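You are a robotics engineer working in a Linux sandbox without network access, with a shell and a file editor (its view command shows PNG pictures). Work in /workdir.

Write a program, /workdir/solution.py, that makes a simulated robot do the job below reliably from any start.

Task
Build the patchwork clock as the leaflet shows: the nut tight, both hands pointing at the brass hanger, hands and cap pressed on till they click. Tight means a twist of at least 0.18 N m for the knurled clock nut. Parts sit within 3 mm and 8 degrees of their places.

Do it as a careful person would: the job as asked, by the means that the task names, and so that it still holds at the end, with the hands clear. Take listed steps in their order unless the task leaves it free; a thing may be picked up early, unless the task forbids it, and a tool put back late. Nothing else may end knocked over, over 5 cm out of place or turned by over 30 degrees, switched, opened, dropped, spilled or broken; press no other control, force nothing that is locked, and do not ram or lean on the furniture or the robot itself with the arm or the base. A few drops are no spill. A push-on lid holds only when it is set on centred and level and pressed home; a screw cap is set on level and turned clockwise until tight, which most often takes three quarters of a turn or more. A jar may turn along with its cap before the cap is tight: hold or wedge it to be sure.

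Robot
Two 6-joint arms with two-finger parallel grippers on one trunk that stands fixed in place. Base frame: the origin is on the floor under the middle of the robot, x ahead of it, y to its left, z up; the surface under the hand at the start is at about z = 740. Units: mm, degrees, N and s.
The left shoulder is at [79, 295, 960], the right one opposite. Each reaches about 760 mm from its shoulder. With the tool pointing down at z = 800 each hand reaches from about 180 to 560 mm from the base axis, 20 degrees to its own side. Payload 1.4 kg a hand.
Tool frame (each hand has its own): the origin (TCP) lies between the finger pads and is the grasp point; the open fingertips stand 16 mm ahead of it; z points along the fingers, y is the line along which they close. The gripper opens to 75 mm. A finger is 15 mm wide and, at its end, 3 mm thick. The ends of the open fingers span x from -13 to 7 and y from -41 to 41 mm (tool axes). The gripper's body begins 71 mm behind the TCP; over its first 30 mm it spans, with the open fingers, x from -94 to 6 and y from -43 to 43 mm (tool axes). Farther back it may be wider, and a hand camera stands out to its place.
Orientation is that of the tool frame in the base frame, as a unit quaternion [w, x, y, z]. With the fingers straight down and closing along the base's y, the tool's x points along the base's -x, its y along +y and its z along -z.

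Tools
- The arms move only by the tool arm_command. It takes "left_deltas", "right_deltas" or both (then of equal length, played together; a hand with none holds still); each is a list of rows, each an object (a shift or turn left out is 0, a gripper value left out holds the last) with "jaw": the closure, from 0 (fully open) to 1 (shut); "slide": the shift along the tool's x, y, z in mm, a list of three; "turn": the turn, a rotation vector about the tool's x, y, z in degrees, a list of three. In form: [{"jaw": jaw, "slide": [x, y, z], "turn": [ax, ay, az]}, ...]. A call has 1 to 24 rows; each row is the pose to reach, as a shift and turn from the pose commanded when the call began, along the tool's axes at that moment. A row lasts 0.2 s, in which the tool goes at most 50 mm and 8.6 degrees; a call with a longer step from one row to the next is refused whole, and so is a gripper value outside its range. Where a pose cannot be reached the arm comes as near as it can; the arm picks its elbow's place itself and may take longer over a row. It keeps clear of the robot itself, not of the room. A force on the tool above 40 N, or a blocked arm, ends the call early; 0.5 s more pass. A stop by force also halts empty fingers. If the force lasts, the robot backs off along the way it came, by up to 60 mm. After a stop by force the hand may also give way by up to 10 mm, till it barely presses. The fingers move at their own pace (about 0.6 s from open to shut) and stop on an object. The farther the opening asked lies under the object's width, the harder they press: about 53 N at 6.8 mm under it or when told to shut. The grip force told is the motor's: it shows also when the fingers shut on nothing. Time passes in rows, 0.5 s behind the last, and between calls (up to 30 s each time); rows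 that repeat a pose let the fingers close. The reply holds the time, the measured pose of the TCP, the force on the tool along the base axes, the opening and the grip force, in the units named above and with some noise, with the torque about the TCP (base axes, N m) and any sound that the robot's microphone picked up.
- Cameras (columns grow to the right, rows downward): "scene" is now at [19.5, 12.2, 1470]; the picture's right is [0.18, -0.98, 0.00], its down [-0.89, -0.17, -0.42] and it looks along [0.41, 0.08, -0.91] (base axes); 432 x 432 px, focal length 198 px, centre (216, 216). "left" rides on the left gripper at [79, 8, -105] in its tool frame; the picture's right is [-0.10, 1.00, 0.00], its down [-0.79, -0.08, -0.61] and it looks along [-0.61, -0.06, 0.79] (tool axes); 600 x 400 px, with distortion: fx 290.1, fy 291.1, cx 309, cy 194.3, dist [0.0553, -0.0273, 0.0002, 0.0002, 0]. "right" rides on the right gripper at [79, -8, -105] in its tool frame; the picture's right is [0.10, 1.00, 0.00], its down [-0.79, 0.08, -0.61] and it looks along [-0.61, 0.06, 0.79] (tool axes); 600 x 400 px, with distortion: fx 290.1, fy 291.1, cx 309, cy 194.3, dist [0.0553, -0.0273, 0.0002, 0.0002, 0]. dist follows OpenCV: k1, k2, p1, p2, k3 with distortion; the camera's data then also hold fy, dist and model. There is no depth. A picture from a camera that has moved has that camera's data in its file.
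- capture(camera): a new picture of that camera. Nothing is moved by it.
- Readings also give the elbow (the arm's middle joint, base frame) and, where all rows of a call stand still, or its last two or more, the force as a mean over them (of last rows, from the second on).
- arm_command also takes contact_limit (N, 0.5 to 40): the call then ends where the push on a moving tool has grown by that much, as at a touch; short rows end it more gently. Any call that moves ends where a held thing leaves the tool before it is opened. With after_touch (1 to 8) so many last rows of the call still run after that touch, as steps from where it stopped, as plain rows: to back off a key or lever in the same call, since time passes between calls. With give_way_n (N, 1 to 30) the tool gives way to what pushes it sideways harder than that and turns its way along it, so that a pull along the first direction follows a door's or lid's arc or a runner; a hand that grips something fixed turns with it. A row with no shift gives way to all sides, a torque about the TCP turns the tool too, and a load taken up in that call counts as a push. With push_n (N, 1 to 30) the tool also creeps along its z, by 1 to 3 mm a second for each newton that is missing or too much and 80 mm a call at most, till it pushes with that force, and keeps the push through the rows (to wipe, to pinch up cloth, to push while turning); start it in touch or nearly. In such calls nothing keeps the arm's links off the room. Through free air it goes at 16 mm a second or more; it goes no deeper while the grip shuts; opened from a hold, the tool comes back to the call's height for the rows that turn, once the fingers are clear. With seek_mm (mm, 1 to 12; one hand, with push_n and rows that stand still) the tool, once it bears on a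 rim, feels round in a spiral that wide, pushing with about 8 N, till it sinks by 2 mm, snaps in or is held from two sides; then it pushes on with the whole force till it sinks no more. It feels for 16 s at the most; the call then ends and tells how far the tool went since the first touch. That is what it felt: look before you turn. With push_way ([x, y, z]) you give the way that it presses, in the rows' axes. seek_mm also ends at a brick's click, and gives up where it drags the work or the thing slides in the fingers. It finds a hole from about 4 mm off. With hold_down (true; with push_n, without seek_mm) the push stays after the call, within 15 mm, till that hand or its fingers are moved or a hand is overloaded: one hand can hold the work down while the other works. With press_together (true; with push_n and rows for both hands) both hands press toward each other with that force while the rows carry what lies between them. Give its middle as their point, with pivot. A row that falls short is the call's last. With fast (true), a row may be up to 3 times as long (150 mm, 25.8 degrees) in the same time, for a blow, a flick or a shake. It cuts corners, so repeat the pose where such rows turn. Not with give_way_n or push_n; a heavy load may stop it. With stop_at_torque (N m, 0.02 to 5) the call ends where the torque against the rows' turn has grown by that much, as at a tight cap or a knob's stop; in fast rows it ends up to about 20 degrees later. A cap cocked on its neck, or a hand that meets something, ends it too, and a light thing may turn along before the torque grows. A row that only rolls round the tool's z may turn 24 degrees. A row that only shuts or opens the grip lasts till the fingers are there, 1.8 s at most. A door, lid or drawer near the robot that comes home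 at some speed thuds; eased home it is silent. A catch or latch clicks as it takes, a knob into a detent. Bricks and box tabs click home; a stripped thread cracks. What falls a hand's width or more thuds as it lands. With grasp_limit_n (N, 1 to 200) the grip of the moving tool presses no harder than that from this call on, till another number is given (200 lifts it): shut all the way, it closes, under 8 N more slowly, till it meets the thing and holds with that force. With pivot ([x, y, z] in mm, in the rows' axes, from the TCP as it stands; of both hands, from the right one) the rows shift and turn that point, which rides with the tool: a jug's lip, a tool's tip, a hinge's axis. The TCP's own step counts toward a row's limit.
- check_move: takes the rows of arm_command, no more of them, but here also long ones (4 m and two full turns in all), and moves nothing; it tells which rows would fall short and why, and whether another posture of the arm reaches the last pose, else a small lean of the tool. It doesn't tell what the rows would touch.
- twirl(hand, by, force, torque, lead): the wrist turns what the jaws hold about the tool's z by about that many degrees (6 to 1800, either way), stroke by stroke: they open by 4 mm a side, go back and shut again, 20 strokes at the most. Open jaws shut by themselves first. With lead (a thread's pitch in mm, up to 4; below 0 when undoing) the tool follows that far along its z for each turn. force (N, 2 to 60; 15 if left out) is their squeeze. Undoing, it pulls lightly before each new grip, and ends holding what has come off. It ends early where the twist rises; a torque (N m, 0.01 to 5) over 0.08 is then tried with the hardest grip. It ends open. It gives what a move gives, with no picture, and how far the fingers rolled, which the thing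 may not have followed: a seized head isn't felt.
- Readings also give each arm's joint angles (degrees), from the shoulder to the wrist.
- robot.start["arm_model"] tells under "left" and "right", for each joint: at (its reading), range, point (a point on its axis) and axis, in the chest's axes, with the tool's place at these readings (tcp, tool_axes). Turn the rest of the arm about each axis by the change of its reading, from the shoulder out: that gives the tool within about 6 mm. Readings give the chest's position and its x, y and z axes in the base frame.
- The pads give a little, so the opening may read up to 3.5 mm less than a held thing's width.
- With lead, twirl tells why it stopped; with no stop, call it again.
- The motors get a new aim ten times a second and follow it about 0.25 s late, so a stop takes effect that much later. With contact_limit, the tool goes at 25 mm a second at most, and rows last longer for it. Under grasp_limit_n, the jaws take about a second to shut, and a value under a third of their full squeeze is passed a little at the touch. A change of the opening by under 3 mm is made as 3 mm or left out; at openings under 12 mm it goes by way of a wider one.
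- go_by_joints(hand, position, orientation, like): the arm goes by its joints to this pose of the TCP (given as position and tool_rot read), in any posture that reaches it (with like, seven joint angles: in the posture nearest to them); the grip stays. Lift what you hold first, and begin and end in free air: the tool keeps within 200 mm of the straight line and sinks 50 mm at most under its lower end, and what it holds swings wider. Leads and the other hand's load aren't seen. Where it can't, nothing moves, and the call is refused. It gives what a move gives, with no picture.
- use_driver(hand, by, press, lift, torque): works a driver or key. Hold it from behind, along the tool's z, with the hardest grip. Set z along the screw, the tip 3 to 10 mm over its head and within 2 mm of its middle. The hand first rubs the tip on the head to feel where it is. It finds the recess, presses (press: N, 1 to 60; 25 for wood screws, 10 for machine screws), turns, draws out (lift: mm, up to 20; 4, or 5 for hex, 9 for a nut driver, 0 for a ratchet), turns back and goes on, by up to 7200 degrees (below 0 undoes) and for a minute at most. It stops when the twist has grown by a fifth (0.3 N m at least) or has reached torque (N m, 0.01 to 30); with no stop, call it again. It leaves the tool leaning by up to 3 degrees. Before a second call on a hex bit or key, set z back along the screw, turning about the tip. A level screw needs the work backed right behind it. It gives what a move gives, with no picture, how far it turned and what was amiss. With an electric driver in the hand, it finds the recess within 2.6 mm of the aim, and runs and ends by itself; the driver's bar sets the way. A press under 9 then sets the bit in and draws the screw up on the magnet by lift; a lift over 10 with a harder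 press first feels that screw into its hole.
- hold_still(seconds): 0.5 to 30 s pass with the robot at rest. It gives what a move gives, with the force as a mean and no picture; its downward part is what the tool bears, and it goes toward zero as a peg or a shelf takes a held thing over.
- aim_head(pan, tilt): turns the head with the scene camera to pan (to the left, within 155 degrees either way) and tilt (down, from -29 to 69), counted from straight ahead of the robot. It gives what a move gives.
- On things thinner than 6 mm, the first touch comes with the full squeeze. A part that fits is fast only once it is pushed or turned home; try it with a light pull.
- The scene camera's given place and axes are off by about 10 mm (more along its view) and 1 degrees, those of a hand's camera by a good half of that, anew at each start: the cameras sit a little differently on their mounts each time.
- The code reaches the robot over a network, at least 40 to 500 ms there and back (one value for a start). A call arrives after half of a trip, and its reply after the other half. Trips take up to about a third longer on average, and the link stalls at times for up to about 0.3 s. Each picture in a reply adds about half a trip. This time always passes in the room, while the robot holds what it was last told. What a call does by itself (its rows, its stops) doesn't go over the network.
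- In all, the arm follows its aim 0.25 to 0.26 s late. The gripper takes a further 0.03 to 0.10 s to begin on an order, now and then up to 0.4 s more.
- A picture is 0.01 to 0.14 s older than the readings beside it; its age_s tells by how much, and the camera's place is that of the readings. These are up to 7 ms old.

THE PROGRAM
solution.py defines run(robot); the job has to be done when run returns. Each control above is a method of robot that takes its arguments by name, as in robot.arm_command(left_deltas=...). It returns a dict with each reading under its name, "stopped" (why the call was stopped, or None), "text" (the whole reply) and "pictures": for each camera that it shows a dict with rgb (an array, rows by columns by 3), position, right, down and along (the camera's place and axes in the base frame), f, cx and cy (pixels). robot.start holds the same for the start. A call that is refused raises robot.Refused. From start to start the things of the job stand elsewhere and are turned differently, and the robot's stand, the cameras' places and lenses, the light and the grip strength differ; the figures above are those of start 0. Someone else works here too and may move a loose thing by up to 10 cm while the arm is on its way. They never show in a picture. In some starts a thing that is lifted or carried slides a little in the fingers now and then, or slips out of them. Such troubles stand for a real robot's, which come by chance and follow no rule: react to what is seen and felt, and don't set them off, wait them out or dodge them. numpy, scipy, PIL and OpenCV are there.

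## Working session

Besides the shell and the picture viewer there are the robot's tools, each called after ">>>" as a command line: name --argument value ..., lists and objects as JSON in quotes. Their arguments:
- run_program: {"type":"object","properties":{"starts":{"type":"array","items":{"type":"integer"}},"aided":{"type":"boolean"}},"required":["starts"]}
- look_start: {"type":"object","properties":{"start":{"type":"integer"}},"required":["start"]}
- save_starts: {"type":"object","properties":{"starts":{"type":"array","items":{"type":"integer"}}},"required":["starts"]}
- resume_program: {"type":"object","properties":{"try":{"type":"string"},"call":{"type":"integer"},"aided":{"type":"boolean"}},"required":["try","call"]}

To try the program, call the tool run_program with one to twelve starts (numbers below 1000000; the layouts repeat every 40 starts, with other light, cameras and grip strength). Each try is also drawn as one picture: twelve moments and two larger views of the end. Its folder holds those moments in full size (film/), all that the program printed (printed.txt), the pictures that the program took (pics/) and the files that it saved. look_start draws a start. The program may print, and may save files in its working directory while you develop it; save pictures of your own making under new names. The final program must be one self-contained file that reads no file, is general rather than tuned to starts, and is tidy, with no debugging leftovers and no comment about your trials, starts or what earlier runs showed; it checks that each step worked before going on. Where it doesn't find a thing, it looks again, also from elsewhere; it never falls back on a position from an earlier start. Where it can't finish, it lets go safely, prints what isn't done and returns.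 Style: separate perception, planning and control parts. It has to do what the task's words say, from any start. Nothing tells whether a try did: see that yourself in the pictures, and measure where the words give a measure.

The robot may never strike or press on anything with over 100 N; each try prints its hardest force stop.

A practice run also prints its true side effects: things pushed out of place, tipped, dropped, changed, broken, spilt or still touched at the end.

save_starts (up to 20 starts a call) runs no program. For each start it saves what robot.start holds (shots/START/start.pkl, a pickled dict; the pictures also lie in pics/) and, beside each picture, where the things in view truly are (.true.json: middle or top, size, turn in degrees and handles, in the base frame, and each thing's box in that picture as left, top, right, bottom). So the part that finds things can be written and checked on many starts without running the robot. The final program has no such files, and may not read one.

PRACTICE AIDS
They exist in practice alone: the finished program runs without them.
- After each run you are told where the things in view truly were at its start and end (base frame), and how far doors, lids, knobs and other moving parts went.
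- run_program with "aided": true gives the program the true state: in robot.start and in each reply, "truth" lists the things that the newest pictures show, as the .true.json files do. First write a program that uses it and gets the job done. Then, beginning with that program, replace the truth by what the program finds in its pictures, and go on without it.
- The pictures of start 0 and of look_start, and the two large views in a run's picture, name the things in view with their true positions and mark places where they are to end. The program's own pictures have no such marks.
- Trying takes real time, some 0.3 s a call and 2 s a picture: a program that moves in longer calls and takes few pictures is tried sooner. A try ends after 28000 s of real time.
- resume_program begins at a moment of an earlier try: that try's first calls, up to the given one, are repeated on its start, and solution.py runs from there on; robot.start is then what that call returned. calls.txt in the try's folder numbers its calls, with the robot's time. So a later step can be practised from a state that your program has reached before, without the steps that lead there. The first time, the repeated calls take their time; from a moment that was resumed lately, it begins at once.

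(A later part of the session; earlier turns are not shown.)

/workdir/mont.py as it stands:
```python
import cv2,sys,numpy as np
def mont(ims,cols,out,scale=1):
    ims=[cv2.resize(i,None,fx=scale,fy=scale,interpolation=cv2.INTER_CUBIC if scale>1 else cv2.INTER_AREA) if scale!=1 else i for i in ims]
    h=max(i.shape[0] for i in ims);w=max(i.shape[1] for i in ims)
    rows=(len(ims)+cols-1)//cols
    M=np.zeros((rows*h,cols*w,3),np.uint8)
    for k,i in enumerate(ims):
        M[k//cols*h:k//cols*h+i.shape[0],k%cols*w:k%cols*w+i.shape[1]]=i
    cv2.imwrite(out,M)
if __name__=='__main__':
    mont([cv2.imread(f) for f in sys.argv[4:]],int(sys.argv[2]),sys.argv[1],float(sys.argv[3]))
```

```bash
cd /workdir && cat src/c_perception.py | head -330
```

```text
# ======================================================================== perception

# colour: hue, hue tolerance, least saturation, least and greatest value, all relative to the bare table
COLOURS = {"red": (0, 10, 0.36, 0.10, 9), "yellow": (51, 12, 0.42, 0.25, 9), "green": (116, 32, 0.26, 0.05, 9),
           "blue": (221, 20, 0.20, 0.10, 9), "purple": (269, 22, 0.22, 0.10, 9), "pink": (336, 14, 0.13, 0.15, 9),
           "brass": (35, 12, 0.55, 0.08, 1.2), "orange": (19, 10, 0.45, 0.08, 9), "wood": (39, 17, 0.14, 0.35, 9),
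           "cream": (48, 28, 0.045, 0.80, 9)}


def ramp(x, middle, width):
    return np.clip((x - middle) / width + 0.5, 0, 1)


def sample(image, uv):
    uv = np.asarray(uv, np.float32)
    return cv2.remap(image, uv[..., 0], uv[..., 1], cv2.INTER_LINEAR, borderMode=cv2.BORDER_REPLICATE)


def fill_hulls(outlines, shape):
    out = np.zeros(shape, np.uint8)
    for uv in outlines:
        cv2.fillConvexPoly(out, cv2.convexHull(np.round(np.clip(uv, -3000, 3000) * 8).astype(np.int32)), 1, shift=3)
    return out


def table_colour(rgb, guess=None):
    """The colour of the bare table: the commonest light grey in the picture."""
    pixels = rgb[:260:4, ::4].reshape(-1, 3).astype(float) + 1
    white = np.ones(3) if guess is None else guess / guess.mean()
    for tolerance in ((0.22, 0.10, 0.05) if guess is None else (0.07,)):
        balanced = pixels / white
        grey = pixels[(np.ptp(balanced, axis=1) < tolerance * balanced.max(1)) & (balanced.min(1) > 75)]
        if len(grey) < 150:
            return np.full(3, 190.0) if guess is None else guess
        colour = np.median(grey, axis=0)
        white = colour / colour.mean()
    return colour


class View:
    """A hand camera's picture, with the joint readings and the poses of the tool and the camera."""

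    def __init__(self, picture, reading, tool, mount, opening, white):
        self.fx, self.fy = picture["f"], picture.get("fy", picture["f"])
        self.cx, self.cy = picture["cx"], picture["cy"]
        self.dist = np.array(picture.get("dist", np.zeros(5)), float)
        self.picture, self.raw = picture, picture["rgb"]
        self.size = np.array(self.raw.shape[1::-1])
        self.reading, self.opening = reading, opening
        self.place(tool, mount)
        level = table_colour(self.raw, white).mean() / white.mean()
        self.rgb = (self.raw / (white * level)).astype(np.float32)
        self.hsv = cv2.cvtColor(cv2.GaussianBlur(self.rgb, (0, 0), 0.6), cv2.COLOR_RGB2HSV)

    def place(self, tool, mount):
        self.tool, self.camera = tool, tool @ mount
        columns, rows = (np.arange(1.5, size, 4) for size in self.size)
        spots = self.on_plane(np.stack(np.meshgrid(columns, rows), -1), PLATFORM_CORNER[2])
        platform = (spots[:, 0] < PLATFORM_CORNER[0] + 3) & (abs(spots[:, 1]) < PLATFORM_CORNER[1])
        self.platform = cv2.resize(platform.reshape(len(rows), -1).astype(np.uint8), self.raw.shape[1::-1]) > 0

    def local(self, points):
        return (np.asarray(points, float) - self.camera.p) @ self.camera.R

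    def lens(self, X):
        """Pixels of points given in the camera's axes."""
        depth = np.maximum(X[..., 2], 5.0)
        x, y = X[..., 0] / depth, X[..., 1] / depth
        r2 = np.minimum(x * x + y * y, 2.2)
        k1, k2, p1, p2, k3 = self.dist
        gain = 1 + r2 * (k1 + r2 * (k2 + r2 * k3))
        return np.stack([self.fx * (x * gain + 2 * p1 * x * y + p2 * (r2 + 2 * x * x)) + self.cx,
                         self.fy * (y * gain + p1 * (r2 + 2 * y * y) + 2 * p2 * x * y) + self.cy], -1)

    def project(self, points):
        return self.lens(self.local(points))

    def rays(self, uv):
        matrix = np.array([[self.fx, 0, self.cx], [0, self.fy, self.cy], [0, 0, 1]])
        flat = cv2.undistortPoints(np.asarray(uv, float).reshape(-1, 1, 2), matrix, self.dist).reshape(-1, 2)
        return np.c_[flat, np.ones(len(flat))] @ self.camera.R.T

    def on_plane(self, uv, height):
        """Where the rays of these pixels meet a level plane; far away for rays that miss it."""
        rays = self.rays(uv)
        return self.camera.p + rays * ((height - self.camera.p[2]) / np.minimum(rays[:, 2:], -0.02))

    def inside(self, uv, border=4):
        return np.all((uv > border) & (uv < self.size - 1 - border), axis=-1)

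    def mask(self, solids, grow=0):
        """The pixels that convex solids, given in the room's frame, cover."""
        out = fill_hulls([self.project(solid) for solid in solids], self.raw.shape[:2])
        if grow:
            out = cv2.dilate(out, cv2.getStructuringElement(cv2.MORPH_ELLIPSE, (2 * grow + 1,) * 2))
        return out > 0

    def hidden(self, solids=(), grow=3):
        """The pixels behind the robot's platform, the gripper or the given solids."""
        return self.platform | self.mask([self.tool(s) for s in gripper_solids(self.opening)] + list(solids), grow)

    def covered(self, mask, uv):
        ij = np.clip(np.round(uv).astype(int), 0, self.size - 1)
        return mask[ij[..., 1], ij[..., 0]]

    def likeness(self, colour):
        """For each pixel, from 0 to 1, how much it looks like this colour."""
        hue, saturation, value = np.moveaxis(self.hsv, 2, 0)
        if colour == "black":
            return (1 - ramp(value, 0.48, 0.3)) * (1 - ramp(saturation * value, 0.13, 0.08))
        if colour == "dark":
            around = cv2.blur(cv2.morphologyEx(value, cv2.MORPH_CLOSE, np.ones((35, 35))), (15, 15))
            return 1 - ramp(value / (around + 0.01), 0.62, 0.6)
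        centre, tolerance, least, darkest, lightest = COLOURS[colour]
        like = ramp(tolerance - abs(wrap(hue - centre)), 0, 0.6 * tolerance) * ramp(saturation, least, 0.7 * least)
        like *= ramp(value, darkest, 0.1) * (1 - ramp(value, lightest, 0.2))
        if colour == "cream":
            like *= 1 - ramp(saturation, 0.25, 0.06)
        return like


def outline_samples(view, solid, pose, spacing):
    """Points along a convex solid's outline in the picture: in its own frame, as pixels, and outward normals."""
    X = view.local(pose(solid))
    flat = X[:, :2] / np.maximum(X[:, 2:], 5.0) * view.fx
    corners = cv2.convexHull(flat.astype(np.float32), returnPoints=False, clockwise=False).ravel()
    ring = np.r_[corners, corners[0]]
    run = np.r_[0, np.cumsum(np.linalg.norm(np.diff(flat[ring], axis=0), axis=1))]
    at = np.linspace(0, run[-1], int(np.clip(run[-1] / spacing, 8, 250)), endpoint=False) + 0.3
    edge = np.clip(np.searchsorted(run, at) - 1, 0, len(corners) - 1)
    along = solid[ring[edge + 1]] - solid[ring[edge]]
    points = solid[ring[edge]] + along * ((at - run[edge]) / (np.diff(run)[edge] + 1e-9))[:, None]
    uv = view.project(pose(points))
    tangent = view.project(pose(points + 0.01 * along)) - uv
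    tangent /= np.linalg.norm(tangent, axis=1, keepdims=True) + 1e-12
    return points, uv, np.c_[tangent[:, 1], -tangent[:, 0]]


def find_edges(view, likeness, uv, normals, reach):
    """How far along each normal the likeness ends (pixels), and whether it clearly does."""
    step = 0.25
    offsets = np.arange(-reach - 2, reach + 2 + step, step)
    path = uv[:, None] + normals[:, None] * offsets[None, :, None]
    like, colour = sample(likeness, path), sample(view.rgb, path)
    fall = like[:, :-16] - like[:, 16:]
    slope = np.linalg.norm(colour[:, 11:-5] - colour[:, 5:-11], axis=2)
    offsets = offsets[8:-8]
    best = (np.maximum(fall, 0) * slope * (1.1 - like[:, 16:]) ** 2 * (1 - 0.3 * abs(offsets) / reach)).argmax(1)
    rows = np.arange(len(uv))
    peak = slope[rows, best]
    weight = np.maximum(slope - 0.6 * peak[:, None], 0) * (abs(offsets - offsets[best][:, None]) < 1.3)
    shift = (weight * offsets).sum(1) / (weight.sum(1) + 1e-9)
    return shift, (fall[rows, best] > 0.24) & (peak > 0.04) & (best > 0) & (best < len(offsets) - 1)


class Feature:
    """A convex solid whose outline shows against a different colour, unless the given pixels hide it."""

    def __init__(self, solid, likeness, hidden, spacing=2.5):
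        self.solid, self.likeness, self.hidden, self.spacing = solid, likeness, hidden, spacing


class Fit:
    """A fitted pose, the share of the visible outline that agrees with it, and how firmly it is fixed."""

    def __init__(self, pose, agreement=0.0, points=0, visible=0.0, information=None):
        self.pose, self.agreement, self.points, self.visible = pose, agreement, points, visible
        self.information = np.zeros((6, 6)) if information is None else information


def match_outlines(view, features_at, pose, reach):
    """Model points, the edge pixels found for them, their normals, and the counts in view and in all."""
    found, in_view, total = [], 0, 0
    for feature in features_at(pose):
        points, uv, normals = outline_samples(view, feature.solid, pose, feature.spacing)
        total += len(uv)
        keep = view.inside(uv) & ~view.covered(feature.hidden, uv)
        if not keep.any():
            continue
        points, uv, normals = points[keep], uv[keep], normals[keep]
        in_view += len(uv)
        shift, clear = find_edges(view, feature.likeness, uv, normals, reach)
        edges = uv + normals * shift[:, None]
        clear &= ~view.covered(feature.hidden, edges)
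        found.append(np.c_[points, edges, normals][clear])
    found = np.vstack(found) if found else np.zeros((0, 7))
    return found[:, :3], found[:, 3:5], found[:, 5:], in_view, total


def fit_outlines(view, features_at, start, spread, reaches=(6, 3, 2), axes=np.eye(3)):
    """Refines a pose until the features' outlines lie on the picture's edges.

    spread: how far it may lie from the start, as three shifts (mm) and three turns (degrees) along the axes.
    """
    pixel_noise = 0.7
    both = np.kron(np.eye(2), axes)
    stiffness = both @ np.diag(1 / np.square(spread)) @ both.T
    pose, fit = start, Fit(start)
    for reach in reaches:
        points, edges, normals, in_view, total = match_outlines(view, features_at, pose, reach)
        if len(points) < 6:
            return Fit(pose, visible=in_view / max(total, 1))

        def misfit(trial):
            return ((view.project(trial(points)) - edges) * normals).sum(1)

        for scale in (reach / 2, reach / 3, reach / 4):
            error = misfit(pose)
            J = np.column_stack([(misfit(pose.nudged(0.02 * axis)) - error) / 0.02 for axis in np.eye(6)])
            weight = 1 / (1 + (error / scale) ** 2) / pixel_noise ** 2
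            information = J.T @ (J * weight[:, None])
            pull = J.T @ (weight * error) + stiffness @ start.step_to(pose)
            pose = pose.nudged(-np.linalg.solve(information + stiffness, pull))
        agreeing = int((abs(misfit(pose)) < 0.9).sum())
        fit = Fit(pose, agreeing / in_view, agreeing, in_view / total, information)
    return fit


def part_features(view, kind, hidden):
    """A function that lists the outlines of a part at a given pose."""
    like = view.likeness(kind.colour)
    if kind is MEDALLION:
        like = np.maximum(like, ramp(view.hsv[..., 2], 1.0, 0.3) * (view.hsv[..., 1] < 0.25)).astype(np.float32)
        face = cylinder(kind.radius, kind.height, kind.height, 36)
        hole = cylinder(kind.hole, kind.height, kind.height, 16)
        return lambda pose: [Feature(face, like, hidden, 3.5), Feature(hole, 1 - like, hidden, 1.2)]

    def features_at(pose):
        if len(kind.solids) == 1:
            return [Feature(kind.solids[0], like, hidden, 2.5 if kind.is_petal else 1.5)]
        hub, blade = kind.solids
        return [Feature(hub, like, hidden | view.mask([pose(blade)], 2), 1.2),
                Feature(blade, like, hidden | view.mask([pose(hub)], 2))]
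    return features_at


def fit_part(view, kind, start, spread, behind=(), reaches=(6, 3, 2), axes=np.eye(3)):
    """Fits a part near a given pose; behind: solids that may hide some of it."""
    return fit_outlines(view, part_features(view, kind, view.hidden(behind, 2)), start, spread, reaches, axes)


def fit_plate(view, start, spread, built=(), others=(), reaches=(6, 3, 2)):
    """Fits the plate by its rim, hanger, bare ribs and seated petals.

    built: the kinds and seats of the parts on it; others: solids in the room that may hide some of it.
    """
    petals = [(kind, seat) for kind, seat in built if kind.is_petal]
    petals.sort(key=lambda petal: np.linalg.norm(start(petal[1].p) - view.camera.p))
    middle = SHAFT + [solid for kind, seat in built if not kind.is_petal for solid in kind.at(seat)]
    like = {colour: view.likeness(colour) for colour in {"wood", "dark", "brass"} | {k.colour for k, _ in petals}}

    def features_at(pose):
        hidden = view.hidden([pose(solid) for solid in middle] + list(others))
        features = []
        for kind, seat in petals:
            features.append(Feature(seat(PETAL_BODY), like[kind.colour], hidden, 5))
            hidden = hidden | view.mask([pose(seat(PETAL_BODY))], 2)
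        return features + [Feature(rib, like["dark"], hidden) for rib in RIBS] + [
            Feature(PLATE_DISC, like["wood"], hidden | view.mask([pose(HANGER)], 3), 5),
            Feature(HANGER, like["brass"], hidden | view.mask([pose(PLATE_DISC)], 3), 4)]
    return fit_outlines(view, features_at, start, spread, reaches)


def find_plate(view, around, reach, built=()):
    """Looks for the plate within reach of a point: a coloured disc on the bare table, then its turn."""
    cell, hidden = 4.0, view.hidden()
    steps = np.arange(-reach - 120, reach + 121, cell)
    grid = np.stack(np.meshgrid(around[0] + steps, around[1] + steps, [FACE_HEIGHT], indexing="ij"), -1)[:, :, 0]

    def evidence(image, points):
        uv = view.project(points)
        seen = view.inside(uv) & ~view.covered(hidden, uv)
        return (2 * sample(image, uv.reshape(-1, uv.shape[-2], 2)).reshape(seen.shape) - 1) * seen

    radius = np.hypot(*np.meshgrid(*[np.arange(-120, 121, cell)] * 2))
    pattern = ((radius > 35) & (radius < 90)) - 1.3 * ((radius > 101) & (radius < 120))
    scores = cv2.matchTemplate(evidence(ramp(view.hsv[..., 1], 0.14, 0.08), grid).astype(np.float32),
                               pattern.astype(np.float32), cv2.TM_CCORR) / abs(pattern).sum()
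    marks = [("brass", np.array([[x, y, -2] for x in (103, 110, 117) for y in (-7, 7)]))]
    for rib, seat in zip(RIBS, PETAL_SEATS):
        seated = [kind.colour for kind, place in built if place is seat]
        marks.append((seated[0], seat([[0, 0, 11], [15, 0, 11]])) if seated
                     else ("dark", seat([[-1, 0, 4], [9, 0, 4]])))
    like = {colour: cv2.GaussianBlur(view.likeness(colour), (0, 0), 1.5) for colour, _ in marks}
    shifts = np.array([[x, y, 0] for x in range(-9, 10, 3) for y in range(-9, 10, 3)])
    turns = np.array([rot_z(yaw) for yaw in range(0, 360, 3)])
    best = None
    for _ in range(3):
        row, column = np.unravel_index(scores.argmax(), scores.shape)
        if scores[row, column] < 0.25:
            break
        scores[max(row - 15, 0):row + 15, max(column - 15, 0):column + 15] = -1
        middles = grid[row + 30, column + 30] + shifts
        votes = sum(evidence(like[colour], middles[:, None, None] + points @ turns.transpose(0, 2, 1)).sum(2)
                    for colour, points in marks)
        shift, turn = np.unravel_index(votes.argmax(), votes.shape)
        fit = fit_plate(view, Pose(middles[shift], turns[turn]), [20, 20, 20, 5, 5, 5], built, (), (8, 5, 3, 2))
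        if fit.agreement > 0.55 and fit.visible > 0.3 and (best is None or fit.points > best.points):
            best = fit
    return best


def hanger_votes(view, plate):
    """For each of the twelve hours of a plate's pose, how much brass shows beyond the rim."""
    points = np.array([[x, y, -2] for x in (104, 109, 114, 119) for y in (-7, 7)])
    uv = view.project(plate(np.array([points @ seat.R.T for seat in PETAL_SEATS])))
    seen = view.inside(uv) & ~view.covered(view.hidden([plate(PLATE_DISC)]), uv)
    return ((2 * sample(view.likeness("brass"), uv) - 1) * seen).mean(1)


def fit_fingers(views, nominal):
    """The camera's pose on the tool, from where the two fingers show in its pictures."""
    a, b = FINGER_EDGES[:-1], FINGER_EDGES[1:]
    counts = np.array([5, 5, 16, 4, 4, 8, 5, 8])
    points = np.vstack([np.linspace(p, q, 2 * n + 1)[1::2] for p, q, n in zip(a, b, counts)])
    along = np.repeat(b - a, counts, axis=0)
    blacks = [view.likeness("black") for view in views]

    def outline(view, mount):
        to_camera = mount.inverse()
        uv, ahead = (np.vstack([view.lens(to_camera(f)) for f in finger_points(p, view.opening)])
                     for p in (points, points + 0.01 * along))
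        tangent = (ahead - uv) / np.linalg.norm(ahead - uv, axis=1, keepdims=True)
        return uv, np.c_[tangent[:, 1], -tangent[:, 0]] * np.repeat([1, -1], len(points))[:, None]

    def contrast(mount):
        total = 0.0
        for view, black in zip(views, soft):
            uv, normals = outline(view, mount)
```

```bash
cd /workdir && sed -n 330,600p src/c_perception.py
```

```text
            uv, normals = outline(view, mount)
            total += (sample(black, (uv - 3 * normals)[None]) - sample(black, (uv + 3 * normals)[None])).sum()
        return total

    soft = [cv2.GaussianBlur(black, (0, 0), 2.5) for black in blacks]
    grid = np.arange(-15, 16, 3.0)
    mount = max((nominal.shifted([x, y, z]) for x in grid for y in grid for z in grid), key=contrast)
    spread = np.array([6, 6, 6, 0.5, 0.5, 0.5])
    for reach in (7, 3, 2):
        matches = []
        for view, black in zip(views, blacks):
            uv, normals = outline(view, mount)
            shift, clear = find_edges(view, black, uv, normals, reach)
            matches.append((uv + normals * shift[:, None], normals * clear[:, None]))

        def misfit(x):
            trial = nominal.nudged(x[:6])
            errors = [((outline(view, trial)[0] - edges) * normals).sum(1) + x[6] * normals.any(1)
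                      for view, (edges, normals) in zip(views, matches)]
            return np.r_[np.concatenate(errors), 0.5 * x[:6] / spread, x[6]]
        found = least_squares(misfit, np.r_[nominal.step_to(mount), 0], loss="cauchy", f_scale=reach / 5)
        mount = nominal.nudged(found.x[:6])
    return mount


def blobs(mask, least):
    """The pixels (column, row) of each connected patch of at least so many."""
    count, labels, stats, _ = cv2.connectedComponentsWithStats(mask.astype(np.uint8))
    for label in range(1, count):
        left, top, width, height, area = stats[label]
        if area >= least:
            yield np.argwhere(labels[top:top + height, left:left + width] == label)[:, ::-1] + [left, top]


def patch_pose(view, kind, pixels, height):
    """The level pose in which a part lying at this height best explains a patch of pixels."""
    spots = view.on_plane(pixels, height + (1.5 if kind.colour == "black" else kind.height / 2))[:, :2]
    middle = spots.mean(0)
    if kind.is_round:
        return [level_pose([*middle, height], 0)]
    axis = np.linalg.eigh(np.cov((spots - middle).T))[1][:, 1]
    if kind.is_petal:
        return [level_pose([*(middle - 3.8 * rot_z(yaw)[:2, 0]), height], yaw)
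                for yaw in bearing(axis) + np.array([0, 180, 30, 210, -30, 150])]
    poses = []
    for way in (axis, -axis):
        end = ((spots - middle) @ way).min()
        poses.append(level_pose([*(middle + way * (end + 10)), height], bearing(way)))
    return poses


class Patch:
    """Connected pixels of one colour, cut out of a picture together with their surroundings."""

    BORDER = 40

    def __init__(self, view, pixels, hidden):
        self.view, self.middle, self.area = view, pixels.mean(0), len(pixels)
        self.corner = np.maximum(pixels.min(0) - self.BORDER, 0)
        (left, top), (right, bottom) = self.corner, pixels.max(0) + self.BORDER
        self.open = ~hidden[top:bottom, left:right]
        self.mask = np.zeros_like(self.open)
        self.mask[pixels[:, 1] - top, pixels[:, 0] - left] = True

    def overlap(self, solids):
        """Intersection over union of the patch and the outline of some solids."""
        model = fill_hulls([self.view.project(solid) - self.corner for solid in solids], self.mask.shape) > 0
        model &= self.open
        return np.count_nonzero(model & self.mask) / np.count_nonzero(model | self.mask)

    def share_of(self, kind, spot):
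        """The patch's size over that of a part lying level at a spot."""
        return self.area / max(self.view.mask(kind.at(Pose(spot - UP * kind.height / 2))).sum(), 1)


def colour_mask(view, kind):
    mask = (view.likeness(kind.colour) > 0.5).astype(np.uint8)
    return (cv2.morphologyEx(mask, cv2.MORPH_CLOSE, np.ones((5, 5))) if kind.is_petal else mask) > 0


def find_parts(view, kind, height, wanted, behind=()):
    """Every fit of this kind of part lying level at the given height, at places that wanted(point) accepts."""
    hidden = view.hidden(behind)
    if kind is MEDALLION:
        candidates = (view.hsv[..., 2] < 0.75 * cv2.blur(view.hsv[..., 2], (15, 15))) & ~hidden
    else:
        candidates = colour_mask(view, kind) & ~hidden
    features_at = part_features(view, kind, hidden)
    fits = []
    for pixels in blobs(candidates, 4 if kind is MEDALLION else 12):
        spot = view.on_plane(pixels.mean(0), height + kind.height)[0]
        if not wanted(spot):
            continue
        if kind is MEDALLION:
            start = level_pose(spot - UP * kind.height, 0)
            hole = view.mask([start(cylinder(kind.hole, kind.height, kind.height))]).sum()
            if not 0.25 * hole < len(pixels) < 2.0 * hole:
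                continue
        else:
            patch = Patch(view, pixels, hidden)
            if not 0.3 < patch.share_of(kind, spot) < 2.5:
                continue
            start = max(patch_pose(view, kind, pixels, height), key=lambda pose: patch.overlap(kind.at(pose)))
        spread = [10, 10, kind.depth_spread, 0.3, 0.3, 0.1 if kind.is_round else 30]
        fit = fit_outlines(view, features_at, start, spread, (8, 4, 2, 2) if kind.is_petal else (5, 3, 2))
        if kind is not MEDALLION and patch.overlap(kind.at(fit.pose)) < 0.5:
            continue
        if fit.agreement > 0.45 and fit.visible > 0.45 and abs(fit.pose.p[2] - height) < 5:
            fits.append(fit)
    return fits


def crossing(patches):
    """The point nearest to the rays through some patches, and by how far it misses the farthest."""
    rays = [patch.view.rays(patch.middle)[0] for patch in patches]
    across = np.array([np.eye(3) - np.outer(ray, ray) / (ray @ ray) for ray in rays])
    origins = np.array([patch.view.camera.p for patch in patches])
    point = np.linalg.solve(across.sum(0) + 1e-6 * np.eye(3), np.einsum("nij,nj->i", across, origins))
    return point, np.linalg.norm(np.einsum("nij,nj->ni", across, point - origins), axis=1).max()


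def fit_patches(kind, patches, point):
    """The pose, at any tilt, in which a part near a point best explains its patches, and how well it does."""
    def score(pose):
        solids = kind.at(pose)
        sunk = max(TABLE_HEIGHT - 2 - min(solid[:, 2].min() for solid in solids), 0)
        return np.mean([patch.overlap(solids) for patch in patches]) - 0.01 * sunk - 0.0003 * pose.tilt

    def improved(pose):
        for size in (4.0, 2.0, 1.0, 0.5):
            steps = np.vstack([np.eye(6), -np.eye(6)]) * [size, size, size, 3 * size, 3 * size, 3 * size]
            for _ in range(10):
                trial = max([pose] + [pose.nudged(step) for step in steps], key=score)
                if trial is pose:
                    break
                pose = trial
        return pose

    tilts = [np.eye(3)] + [from_rotvec(tilt * rot_z(way)[:, 0]) for tilt in (20, 40, 60, 85) for way in range(0, 360, 45)]
    turns = [tilt @ rot_z(yaw) for tilt in tilts for yaw in range(0, 360, 360 if kind.is_round else 20)]
    starts = sorted((Pose(point - R @ kind.middle, R) for R in turns), key=score)
    views = [patch.view for patch in patches]
    fits = [fit_in_views(views, kind, improved(start)) for start in starts[-8:]]
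    return max((((agreement + score(pose)) / 2, pose) for agreement, pose in fits), key=lambda fit: fit[0])


def fit_in_views(views, kind, pose):
    """Refines a pose by the part's outlines in several pictures; also gives how well they agree with it."""
    camera_noise = np.diag(np.square([1.5, 1.5, 1.5, 1, 1, 1]))
    for spread in ([5, 5, 5, 12, 12, 12], [3, 3, 3, 6, 6, 6]):
        fits = [fit_part(view, kind, pose, spread, (), (6, 4, 2)) for view in views]
        fits = [fit for fit in fits if fit.visible > 0.5]
        weights = [fit.agreement ** 4 * np.linalg.inv(np.linalg.inv(fit.information + 1e-4 * np.eye(6)) + camera_noise)
                   for fit in fits]
        pull = sum((weight @ pose.step_to(fit.pose) for weight, fit in zip(weights, fits)), np.zeros(6))
        pose = pose.nudged(np.linalg.solve(sum(weights) + 0.002 * np.eye(6), pull))
    return sum(fit.agreement for fit in fits) / (len(fits) + 0.3), pose


def shows_slot(view, kind, pose):
    """From 1 to -1: whether the picture shows the dark slot in the underside of a petal, where it should."""
    facing = pose.R[:, 2] @ (pose.p - view.camera.p) / np.linalg.norm(pose.p - view.camera.p)
    uv = view.project(pose([[[x, y, 0] for x in range(-3, 12, 2)] for y in np.arange(-8, 8.1, 1)]))
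    if not kind.is_petal or facing < 0.3 or not view.inside(uv).all() or view.covered(view.hidden(), uv).any():
        return 0.0
    across = np.percentile(sample(view.hsv[..., 2], uv), 70, axis=1)
    return float(2 * ramp(1 - across[4:-4].min() / min(across[:4].max(), across[-4:].max()), 0.33, 0.2) - 1)


def right_side_up(views, kind, pose, likely_up):
    """A pose or its overturned twin: as a petal's slot tells, or else the one that is nearer to what is likely."""
    twin = kind.overturned(pose)
    votes = sum(shows_slot(view, kind, pose) - shows_slot(view, kind, twin) for view in views)
    return pose if votes + 0.5 * pose.R[:, 2] @ likely_up > 0 else twin


def find_strays(views, kind, known):
    """Poses, the likeliest first, of parts that lie anyhow, from pictures of one place taken from several sides.

    known: the solids of things that look alike but are accounted for.
    """
    patches = []
    for view in views:
        hidden = view.hidden(known)
        patches.append([Patch(view, pixels, hidden) for pixels in blobs(colour_mask(view, kind) & ~hidden, 12)])
    found, tried = [], []
    for these, those in itertools.combinations(patches, 2):
        for pair in itertools.product(these, those):
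            point, miss = crossing(pair)
            if (miss > 6 or not TABLE_HEIGHT - 8 < point[2] < FACE_HEIGHT + 60
                    or any(np.linalg.norm(point - other) < 12 for other in tried)
                    or not all(0.25 < patch.share_of(kind, point) < 2.2 for patch in pair)):
                continue
            tried.append(point)
            nearest = [min(some, key=lambda p: np.linalg.norm(p.view.project(point) - p.middle))
                       for some in patches if some]
            found.append(fit_patches(kind, [p for p in nearest if p in pair or crossing([*pair, p])[1] < 9], point))
    poses = []
    for score, pose in sorted(found, key=lambda f: -f[0]):
        if score > 0.55 and all(np.linalg.norm(pose(kind.middle) - other(kind.middle)) > 12 for other in poses):
            poses.append(pose)
    return poses


def gather_sightings(views, kinds, plate, behind):
    """Kinds and poses of the parts that the pictures show on the table, the surest first."""
    groups = []
    for view in views:
        def wanted(point):
            return (np.linalg.norm(point - view.camera.p) < 620 and point[0] < 850 and abs(point[1]) < 720
                    and flat_distance(point, plate.p) > PLATE_RADIUS - 10)
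        for kind in kinds:
            for fit in find_parts(view, kind, TABLE_HEIGHT, wanted, behind):
                weight = (fit.agreement * fit.visible) ** 2 * 300 / np.linalg.norm(fit.pose.p - view.camera.p)
                group = next((g for g in groups if g[0] is kind and flat_distance(g[1][0][1].p, fit.pose.p) < 18), None)
                if group is None:
                    groups.append((kind, [(weight, fit.pose)]))
                else:
                    group[1].append((weight, fit.pose))
    groups.sort(key=lambda group: -sum(weight for weight, _ in group[1]))
    best = [(kind, max(seen, key=lambda s: s[0])[1]) for kind, seen in groups]
    return [(kind, level_pose([*pose.p[:2], TABLE_HEIGHT], pose.yaw)) for kind, pose in best]


def calibrate(arms, sightings):
    """Each arm's joint offsets and the plate's pose, from (arm, view, fit) sightings of the level plate.

    Also gives the sightings that agree with these; the others date from before or after the plate was moved.
    """
    def terms_of(arm, view, fit):
        lever = np.eye(6)
        lever[:3, 3:] = np.radians(np.cross(np.eye(3), fit.pose.p - view.camera.p).T)
        arm_noise = np.diag(np.square([0.6, 0.6, 0.6, 0.12, 0.12, 0.12]))
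        noise = np.linalg.inv(fit.information + 1e-3 * np.eye(6)) * 4 + lever @ arm_noise @ lever.T
        return arm, view.reading, view.tool.inverse() @ fit.pose, np.linalg.inv(np.linalg.cholesky(noise))

    def misses(x, terms):
        level, offsets = level_pose([x[0], x[1], FACE_HEIGHT], x[2]), dict(zip(arms, x[3:].reshape(-1, 6)))
        return [level.step_to(arm.kin.forward(reading + offsets[arm]) @ seen) for arm, reading, seen, _ in terms]

    def misfit(x):
        return np.concatenate([term[3] @ miss for term, miss in zip(terms, misses(x, terms))] + [x[3:] / 2.0])

    x = np.zeros(3 + 6 * len(arms))
    while sightings:
        terms = [terms_of(*sighting) for sighting in sightings]
        x[:3] = np.r_[np.median([fit.pose.p[:2] for _, _, fit in sightings], axis=0), sightings[0][2].pose.yaw]
        x = least_squares(misfit, x, loss="soft_l1", f_scale=2).x
        off = np.linalg.norm(np.array(misses(x, terms))[:, :2], axis=1)
        if off.max() < 7:
            break
        sightings = [sighting for sighting, miss in zip(sightings, off) if miss < max(7, 0.8 * off.max())]
    return x[3:].reshape(-1, 6), level_pose([x[0], x[1], FACE_HEIGHT], x[2]), sightings
```

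```bash
cd /workdir && W=190 ./lg 033_start17 "PLAN|TROUBLE|SEATED|SLIDE|SEARCH|TEXT" 0 1500 | head -150
```

```text
[69 148s] SLIDE_PLATE
[84 198s] PLAN (red petal, left, lean, 20, exact, True, cramp 0, from, [568.35, 450.39, 740. ], to, [495.62, 219.59, 763.5 ], seat, q, [ 18., 61., -29., 40., -10., 29.], [-11., 39., 7., 24.,
[119 259s] SEATED True
[119 259s] PLAN (red petal, right, lean, 35, exact, True, cramp 0, from, [598., -40., 740.], to, [490., 0., 740.], RELAY, q, [ 29., 66., -34., 26., -16., 24.], [ 42., 61., -25., 42., -33., 6
[141 307s] PLAN (red petal, left, lean, 20, exact, True, cramp 0, from, [488.18, -1.41, 740. ], to, [511.48, 113.97, 763.5 ], seat, q, [-35., 58., -22., 34., 2., -5.], [-24., 49., -11., 35.,
[167 356s] SEATED True
[167 356s] PLAN (yellow petal, left, lean, 20, exact, True, cramp 0, from, [341.16, 21.62, 740. ], to, [522.84, 214.72, 763.5 ], seat, q, [-42., 41., 9., 40., -20., 92.], [-10., 44., -2., 28
[199 414s] SEATED True
[199 414s] PLAN (yellow petal, right, lean, 20, exact, True, cramp 0, from, [ 553.58, -152.13, 740. ], to, [350., -40., 740.], RELAY, q, [ 15., 64., -35., 54., 19., -71.], [ 39., 40., 11., 3
[222 461s] PLAN (yellow petal, left, lean, 20, exact, True, cramp 0, from, [349.56, -40.78, 740. ], to, [478.62, 111.52, 763.5 ], seat, q, [-50., 43., 8., 20., -0., 0.], [-24., 42., 2., 25.,
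[252 516s] SEATED True
[252 516s] PLAN (green petal, left, lean, 20, exact, True, cramp 0, from, [394.51, 239.98, 740. ], to, [536.23, 196.25, 763.5 ], seat, q, [-10., 26., 39., 6., 0., -1.], [-11., 50., -12., 36.
[279 562s] SEATED False
[279 562s] TROUBLE in fit_petal the green petal does not seem to sit on its rib
[289 584s] SEATED False
[289 584s] SEATED False
[289 584s] SEATED True
[289 584s] SEATED True
[289 584s] SEATED True
[289 584s] SEATED True
[289 584s] SEATED False
[289 584s] SEATED False
[289 584s] SEATED False
[289 584s] SLIDE_PLATE
[300 611s] TROUBLE in sight_plate the plate is not where it was
[307 626s] SEATED True
[307 626s] SEATED True
[307 626s] SEATED True
[307 626s] SEATED True
[307 626s] SEARCH
[314 644s] SEATED True
[314 644s] PLAN (green petal, right, lean, 20, exact, True, cramp 0, from, [431.24, -86.14, 740. ], to, [410., 0., 740.], RELAY, q, [ 28., 42., 8., 28., 16., -53.], [ 43., 51., -9., 42., -19
[339 698s] PLAN (green petal, left, lean, 20, exact, True, cramp 0, from, [409.42, -0.77, 740. ], to, [424.29, 160.9 , 763.5 ], seat, q, [-41., 45., 3., 22., 4., -10.], [-19., 32., 20., 23.,
[372 756s] SEATED False
[372 756s] TROUBLE in fit_petal the green petal does not seem to sit on its rib
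[382 778s] SEATED True
[382 778s] SEATED True
[382 778s] SEATED True
[382 778s] SEATED True
[382 778s] SEATED True
[382 778s] SEATED False
[382 778s] SEATED True
[382 778s] PLAN (blue petal, left, lean, 20, exact, True, cramp 0, from, [528.91, 335.69, 740. ], to, [525.52, 182.91, 763.5 ], seat, q, [ 3., 48., -3., 28., 11., -34.], [-12., 54., -21., 54
[427 855s] TROUBLE in enter the blue petal does not go in
[445 896s] SEATED False
[445 896s] SEATED False
[445 896s] SEATED True
[445 896s] SEATED False
[445 896s] SEATED True
[445 896s] SEATED True
[445 896s] SEATED True
[445 896s] SEATED False
[445 896s] SEATED True
[445 896s] SEATED True
[445 896s] SEARCH
[452 914s] PLAN (blue petal, left, lean, 20, exact, True, cramp 0, from, [520.79, 325.4 , 740. ], to, [519.28, 197.66, 763.5 ], seat, q, [ 2., 47., -1., 28., 13., -39.], [-10., 51., -16., 50
[477 961s] SEATED True
[477 961s] PLAN (blue petal, right, lean, 20, exact, True, cramp 0, from, [ 573.51, -302.61, 740. ], to, [350., -40., 740.], RELAY, q, [ 2., 67., -40., 61., -20., 84.], [ 39., 40., 11., 39.,
[504 1019s] PLAN (blue petal, left, lean, 20, exact, True, cramp 0, from, [348.61, -41.32, 740. ], to, [413.35, 194.98, 763.5 ], seat, q, [-50., 43., 8., 20., -0., 0.], [-14., 31., 21., 32.,
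[571 1107s] TROUBLE in enter the blue petal does not go in
[589 1146s] SEATED False
[589 1146s] SEATED True
[589 1146s] SEATED True
[589 1146s] SEATED False
[589 1146s] SEATED True
[589 1146s] SEATED True
[589 1146s] SEATED False
[589 1146s] SEATED True
[589 1146s] SEATED False
[589 1146s] SEATED True
[589 1146s] SEATED True
[589 1146s] SEARCH
[598 1171s] PLAN (blue petal, left, lean, 20, exact, True, cramp 0, from, [342.02, -36.48, 740. ], to, [410.08, 202.48, 763.5 ], seat, q, [-50., 41., 10., 18., -0., 0.], [-12., 31., 22., 33.
[633 1234s] SEATED True
[633 1234s] PLAN (purple petal, left, lean, 20, exact, True, cramp 0, from, [364.99, 327.57, 740. ], to, [417.69, 228.18, 763.5 ], seat, q, [ 2., 24., 40., 19., 19., -69.], [-14., 31., 22., 
[674 1307s] TROUBLE in enter the purple petal does not go in
[691 1345s] SEATED False
[691 1345s] SEATED True
[691 1345s] SEATED True
[691 1345s] SEATED False
[691 1345s] SEATED True
[691 1345s] SEATED True
[691 1345s] SEATED False
[691 1345s] SEATED True
[691 1345s] SEATED False
[691 1345s] SEATED True
[691 1345s] SEATED True
[691 1345s] SEATED True
[691 1345s] SEARCH
[698 1365s] PLAN (purple petal, left, lean, 20, exact, True, cramp 0, from, [358.24, 315.81, 740. ], to, [413.87, 222.1 , 763.5 ], seat, q, [ -1., 23., 41., 20., 19., -73.], [-16., 31., 22.,
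[743 1437s] TROUBLE in enter the purple petal does not go in
[760 1475s] SEATED False
[760 1475s] SEATED True
[760 1475s] SEATED True
[760 1475s] SEATED False
[760 1475s] SEATED True
[760 1475s] SEATED False
[760 1475s] SEATED True
[760 1475s] SEATED False
[760 1475s] SEATED True
[760 1475s] SEATED False
[760 1475s] SEATED True
[760 1475s] SEATED True
[760 1475s] SEATED False
[760 1475s] SEATED True
[760 1475s] SLIDE_PLATE
[773 1502s] SLIDE_PLATE
[784 1521s] SLIDE_PLATE
[796 1541s] SLIDE_PLATE
[809 1564s] SLIDE_PLATE
[820 1582s] SLIDE_PLATE
[833 1604s] SLIDE_PLATE
[844 1622s] SLIDE_PLATE
[857 1644s] SLIDE_PLATE
[871 1669s] SLIDE_PLATE
[884 1691s] SLIDE_PLATE
[897 1713s] SLIDE_PLATE
[911 1738s] SLIDE_PLATE
[922 1756s] SLIDE_PLATE
[936 1780s] SLIDE_PLATE
[951 1806s] SLIDE_PLATE
[962 1825s] SLIDE_PLATE
[973 1843s] SLIDE_PLATE
[989 1871s] SLIDE_PLATE
[1002 1893s] SLIDE_PLATE
[1015 1916s] SLIDE_PLATE
[1028 1937s] SLIDE_PLATE
[1042 1962s] SLIDE_PLATE
[1055 1985s] SLIDE_PLATE
[1066 2003s] SLIDE_PLATE
[1079 2025s] SLIDE_PLATE
[1092 2047s] SLIDE_PLATE
[1104 2068s] SLIDE_PLATE
[1119 2094s] SLIDE_PLATE
[1132 2116s] SLIDE_PLATE
[1144 2137s] SLIDE_PLATE
[1157 2159s] SLIDE_PLATE
[1169 2180s] SLIDE_PLATE
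[1183 2204s] SLIDE_PLATE
[1195 2224s] SLIDE_PLATE
[1208 2247s] SLIDE_PLATE
[1221 2269s] SLIDE_PLATE
[1233 2289s] SLIDE_PLATE
[1247 2313s] SLIDE_PLATE
[1259 2334s] SLIDE_PLATE
[1272 2356s] SLIDE_PLATE
[1285 2380s] SLIDE_PLATE
[1299 2404s] SLIDE_PLATE
[1311 2424s] SLIDE_PLATE
[1323 2444s] SLIDE_PLATE
```

```bash
cd /workdir && W=200 ./lg 033_start17 "on seat|STROKE|sink left|FIT_PETAL|SEATED|RELEASE|TROUBLE|line miss|fit green|drag" 262 280; ls runs/033_start17 | head; du -sh runs/033_start17; df -h /workdir | tail -1
```

```text
[262 534s] fit green petal ag 0.88 n 92 vis 0.83 [ 0.15 -0.57 0.32] [-1.02 0.12 -0.35]
[264 538s] FIT_PETAL
[266 544s] fit green petal ag 0.96 n 100 vis 0.83 [-0.07 0.26 0.16] [-0.25 0.05 0.18]
[266 544s] on seat [ 5.26 -1.08 24.06] rv[-0.42 -0.16 0.71] TRUE [ 4.5 -0.4 24. ] 1 tilt 1
[267 546s] line miss [ 0.23 0.92 0.04 -0.27 -0.2 0.33] F [0.43 0.52 2.69]
[268 548s] sink left 4.30 [3.74 0.48 5.73] rv[-0.1 0.17 0.45]
[269 548s] fit green petal ag 0.64 n 65 vis 0.83 [ 0.82 -2.55 -1.18] [0.82 0.58 0.73]
[269 548s] fit green petal ag 0.82 n 84 vis 0.84 [ 1.03 0.99 -3.25] [ 3.82 1.04 -2.41]
[269 548s] fit green petal ag 0.82 n 84 vis 0.85 [1.14 2.04 1.1 ] [ 3.33 1.29 -2.72]
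[269 548s] fit green petal ag 0.84 n 85 vis 0.83 [ 1.01 -3.71 -1.65] [ 3.85 1.07 -2.44]
[269 548s] fit green petal ag 0.78 n 81 vis 0.87 [ 1.1 -2.49 2.84] [ 3.52 1.21 -2.63]
[269 548s] fit green petal ag 0.71 n 74 vis 0.86 [ 1.07 -8.42 -0.17] [ 2.56 1.33 -1.83]
[269 548s] fit green petal ag 0.08 n 10 vis 0.97 [-0.2 0.18 -1.88] [ 8.02 -0.77 -0.55]
[269 548s] on seat [ 4.21 -4.2 4.34] rv[ 3.62 1.29 -2.07] TRUE [2.3 0.1 6. ] -0 tilt 1
[269 548s] STROKE from [ 1.65 5.81 -1.15] to [-0.48 -1.94] handy [-0.93 0.37]
[270 551s] drag pull 1.2 moved [-0.12 0. 0. 0.43 -0.01 -0.05]
[271 551s] fit green petal ag 0.82 n 83 vis 0.84 [ 0.17 -0.34 -0.19] [-0.14 0.05 -0.08]
[271 551s] on seat [ 4.21 -4.49 4.14] rv[ 3.52 1.37 -2.18] TRUE [2.3 0.1 6. ] -0 tilt 1
[271 551s] STROKE from [ 1.9 5.96 -1.35] to [-0.48 -1.94] handy [-0.93 0.37]
[272 553s] drag pull 2.4 moved [-0.01 0.06 -0.11 0.69 -0.06 0. ]
[273 553s] fit green petal ag 0.75 n 80 vis 0.90 [ 0.75 -2.16 -0.86] [0.9 0.22 0.43]
[273 553s] on seat [ 3.37 -4.93 3.36] rv[ 4.91 1.76 -1.73] TRUE [1.4 2.1 6. ] -0 tilt 2
[274 555s] sink left 6.85 [ 5.98 -6.52 4.04] rv[ 4.5 1.3 -1.65]
[274 555s] RELEASE
[279 562s] fit green petal ag 0.96 n 68 vis 0.65 [1.81 0.3 5.41] [-0.03 9.94 -2.73]
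[279 562s] SEATED False
[279 562s] TROUBLE in fit_petal the green petal does not seem to sit on its rib
calls.txt
film
film.png
log.txt
pics
printed.txt
replies.pkl
solution.py
state_103.pkl
state_119.pkl
1.3G	runs/033_start17
/dev/vda        252G  4.0G   78G   5% /
```

```bash
cd /workdir && cat dev.py show.py ed.py; cat runs/033_start17/printed.txt | tail -30
```

```text
import glob,pickle,json,sys
_src=''.join(open(f).read() for f in sorted(glob.glob('/workdir/src/*.py')))
exec(compile(_src,'SRC','exec'))
open('/workdir/tmp/SRC.py','w').write(_src)
from mont import mont
np.set_printoptions(precision=2,suppress=True,linewidth=200)
def load(run): return pickle.load(open(glob.glob(f'/workdir/runs/{run}*/log.pkl')[0],'rb'))
def draw(view,items,scale=3):
    im=cv2.resize(np.ascontiguousarray(view.raw[...,::-1]),None,fx=scale,fy=scale,interpolation=cv2.INTER_CUBIC)
    for solids,pose,col in items:
        for s in solids:
            u=(view.project(pose(s))+.5)*scale-.5
            cv2.polylines(im,[cv2.convexHull(np.round(np.clip(u,-9000,9000)*8).astype(np.int32))],True,col,1,cv2.LINE_AA,3)
    return im
def crop(im,view,p,w,h,scale=3):
    u=(view.project(p)*scale).astype(int);x=int(np.clip(u[0]-w//2,0,im.shape[1]-w));y=int(np.clip(u[1]-h//2,0,im.shape[0]-h));return im[y:y+h,x:x+w]
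exec(open('/workdir/harness.py').read())
def replies(run):
    f=open(glob.glob(f'/workdir/runs/{run}*/replies.pkl')[0],'rb');out={}
    while True:
        try: n,name,kw,r=pickle.load(f)
        except EOFError: return out
        r['name'],r['kw']=name,kw
        if name=='capture': r={**{k:v for k,v in out[n-1].items() if k.startswith(('left','right'))},**r}
        out[n]=r
def state(run,n): return load_state(open(glob.glob(f'/workdir/runs/{run}*/state_{n}.pkl')[0],'rb').read())
def view_of(arm,r):
    arm.note(r);p=dict(r['pictures'][arm.side]);p['rgb']=cv2.imdecode(p['rgb'],1)
    return View(p,arm.reading,arm.tool,arm.mount,arm.opening,arm.white)
import os,re as _re
def checkpoints(run): return sorted(int(_re.search(r'\d+',f)[0]) for f in os.listdir(glob.glob(f'/workdir/runs/{run}*')[0]) if f.startswith('state'))
def state_before(run,n): return state(run,max(c for c in checkpoints(run) if c<=n))
"""show.py run call[,call..] : pictures side by side"""
from dev import *
R=replies(sys.argv[1]);ns=[int(n) for n in sys.argv[2].split(',')]
mont([cv2.imdecode(list(R[n]['pictures'].values())[0]['rgb'],1)[...,::-1].copy() for n in ns],min(len(ns),int(sys.argv[4]) if len(sys.argv)>4 else 2),'tmp/a.png',float(sys.argv[3]) if len(sys.argv)>3 else 1)
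def sub(f,a,b,cnt=1):
    s=open(f).read();assert a in s,(f,a);open(f,'w').write(s.replace(a,b,cnt))
def between(f,a,b,new):
    s=open(f).read();i=s.index(a);j=s.index(b,i) if b else len(s);open(f,'w').write(s[:i]+new+s[j:])
A,B,C,D,E,F=['/workdir/src/'+n for n in ('a_geometry.py','b_shapes.py','c_perception.py','d_planning.py','e_control.py','f_task.py')]
the green petal does not seem to sit on its rib; trying again
the plate is not where it was; trying again
the green petal does not seem to sit on its rib; trying again
the blue petal does not go in; trying again
the blue petal does not go in; trying again
the purple petal does not go in; trying again
the purple petal does not go in; trying again
something is in the way of the left hand; trying again
the purple petal does not seem to sit on its rib; trying again
something is in the way of the left hand; trying again
the purple petal does not seem to sit on its rib; trying again
gave up the purple petal does not seem to sit on its rib
calls 7056 clock 12296.0 cpu 482
```

```bash
cd /workdir && python show.py 033_start17 266,269,273,279 1.4 2
```

```text
(no output)
```

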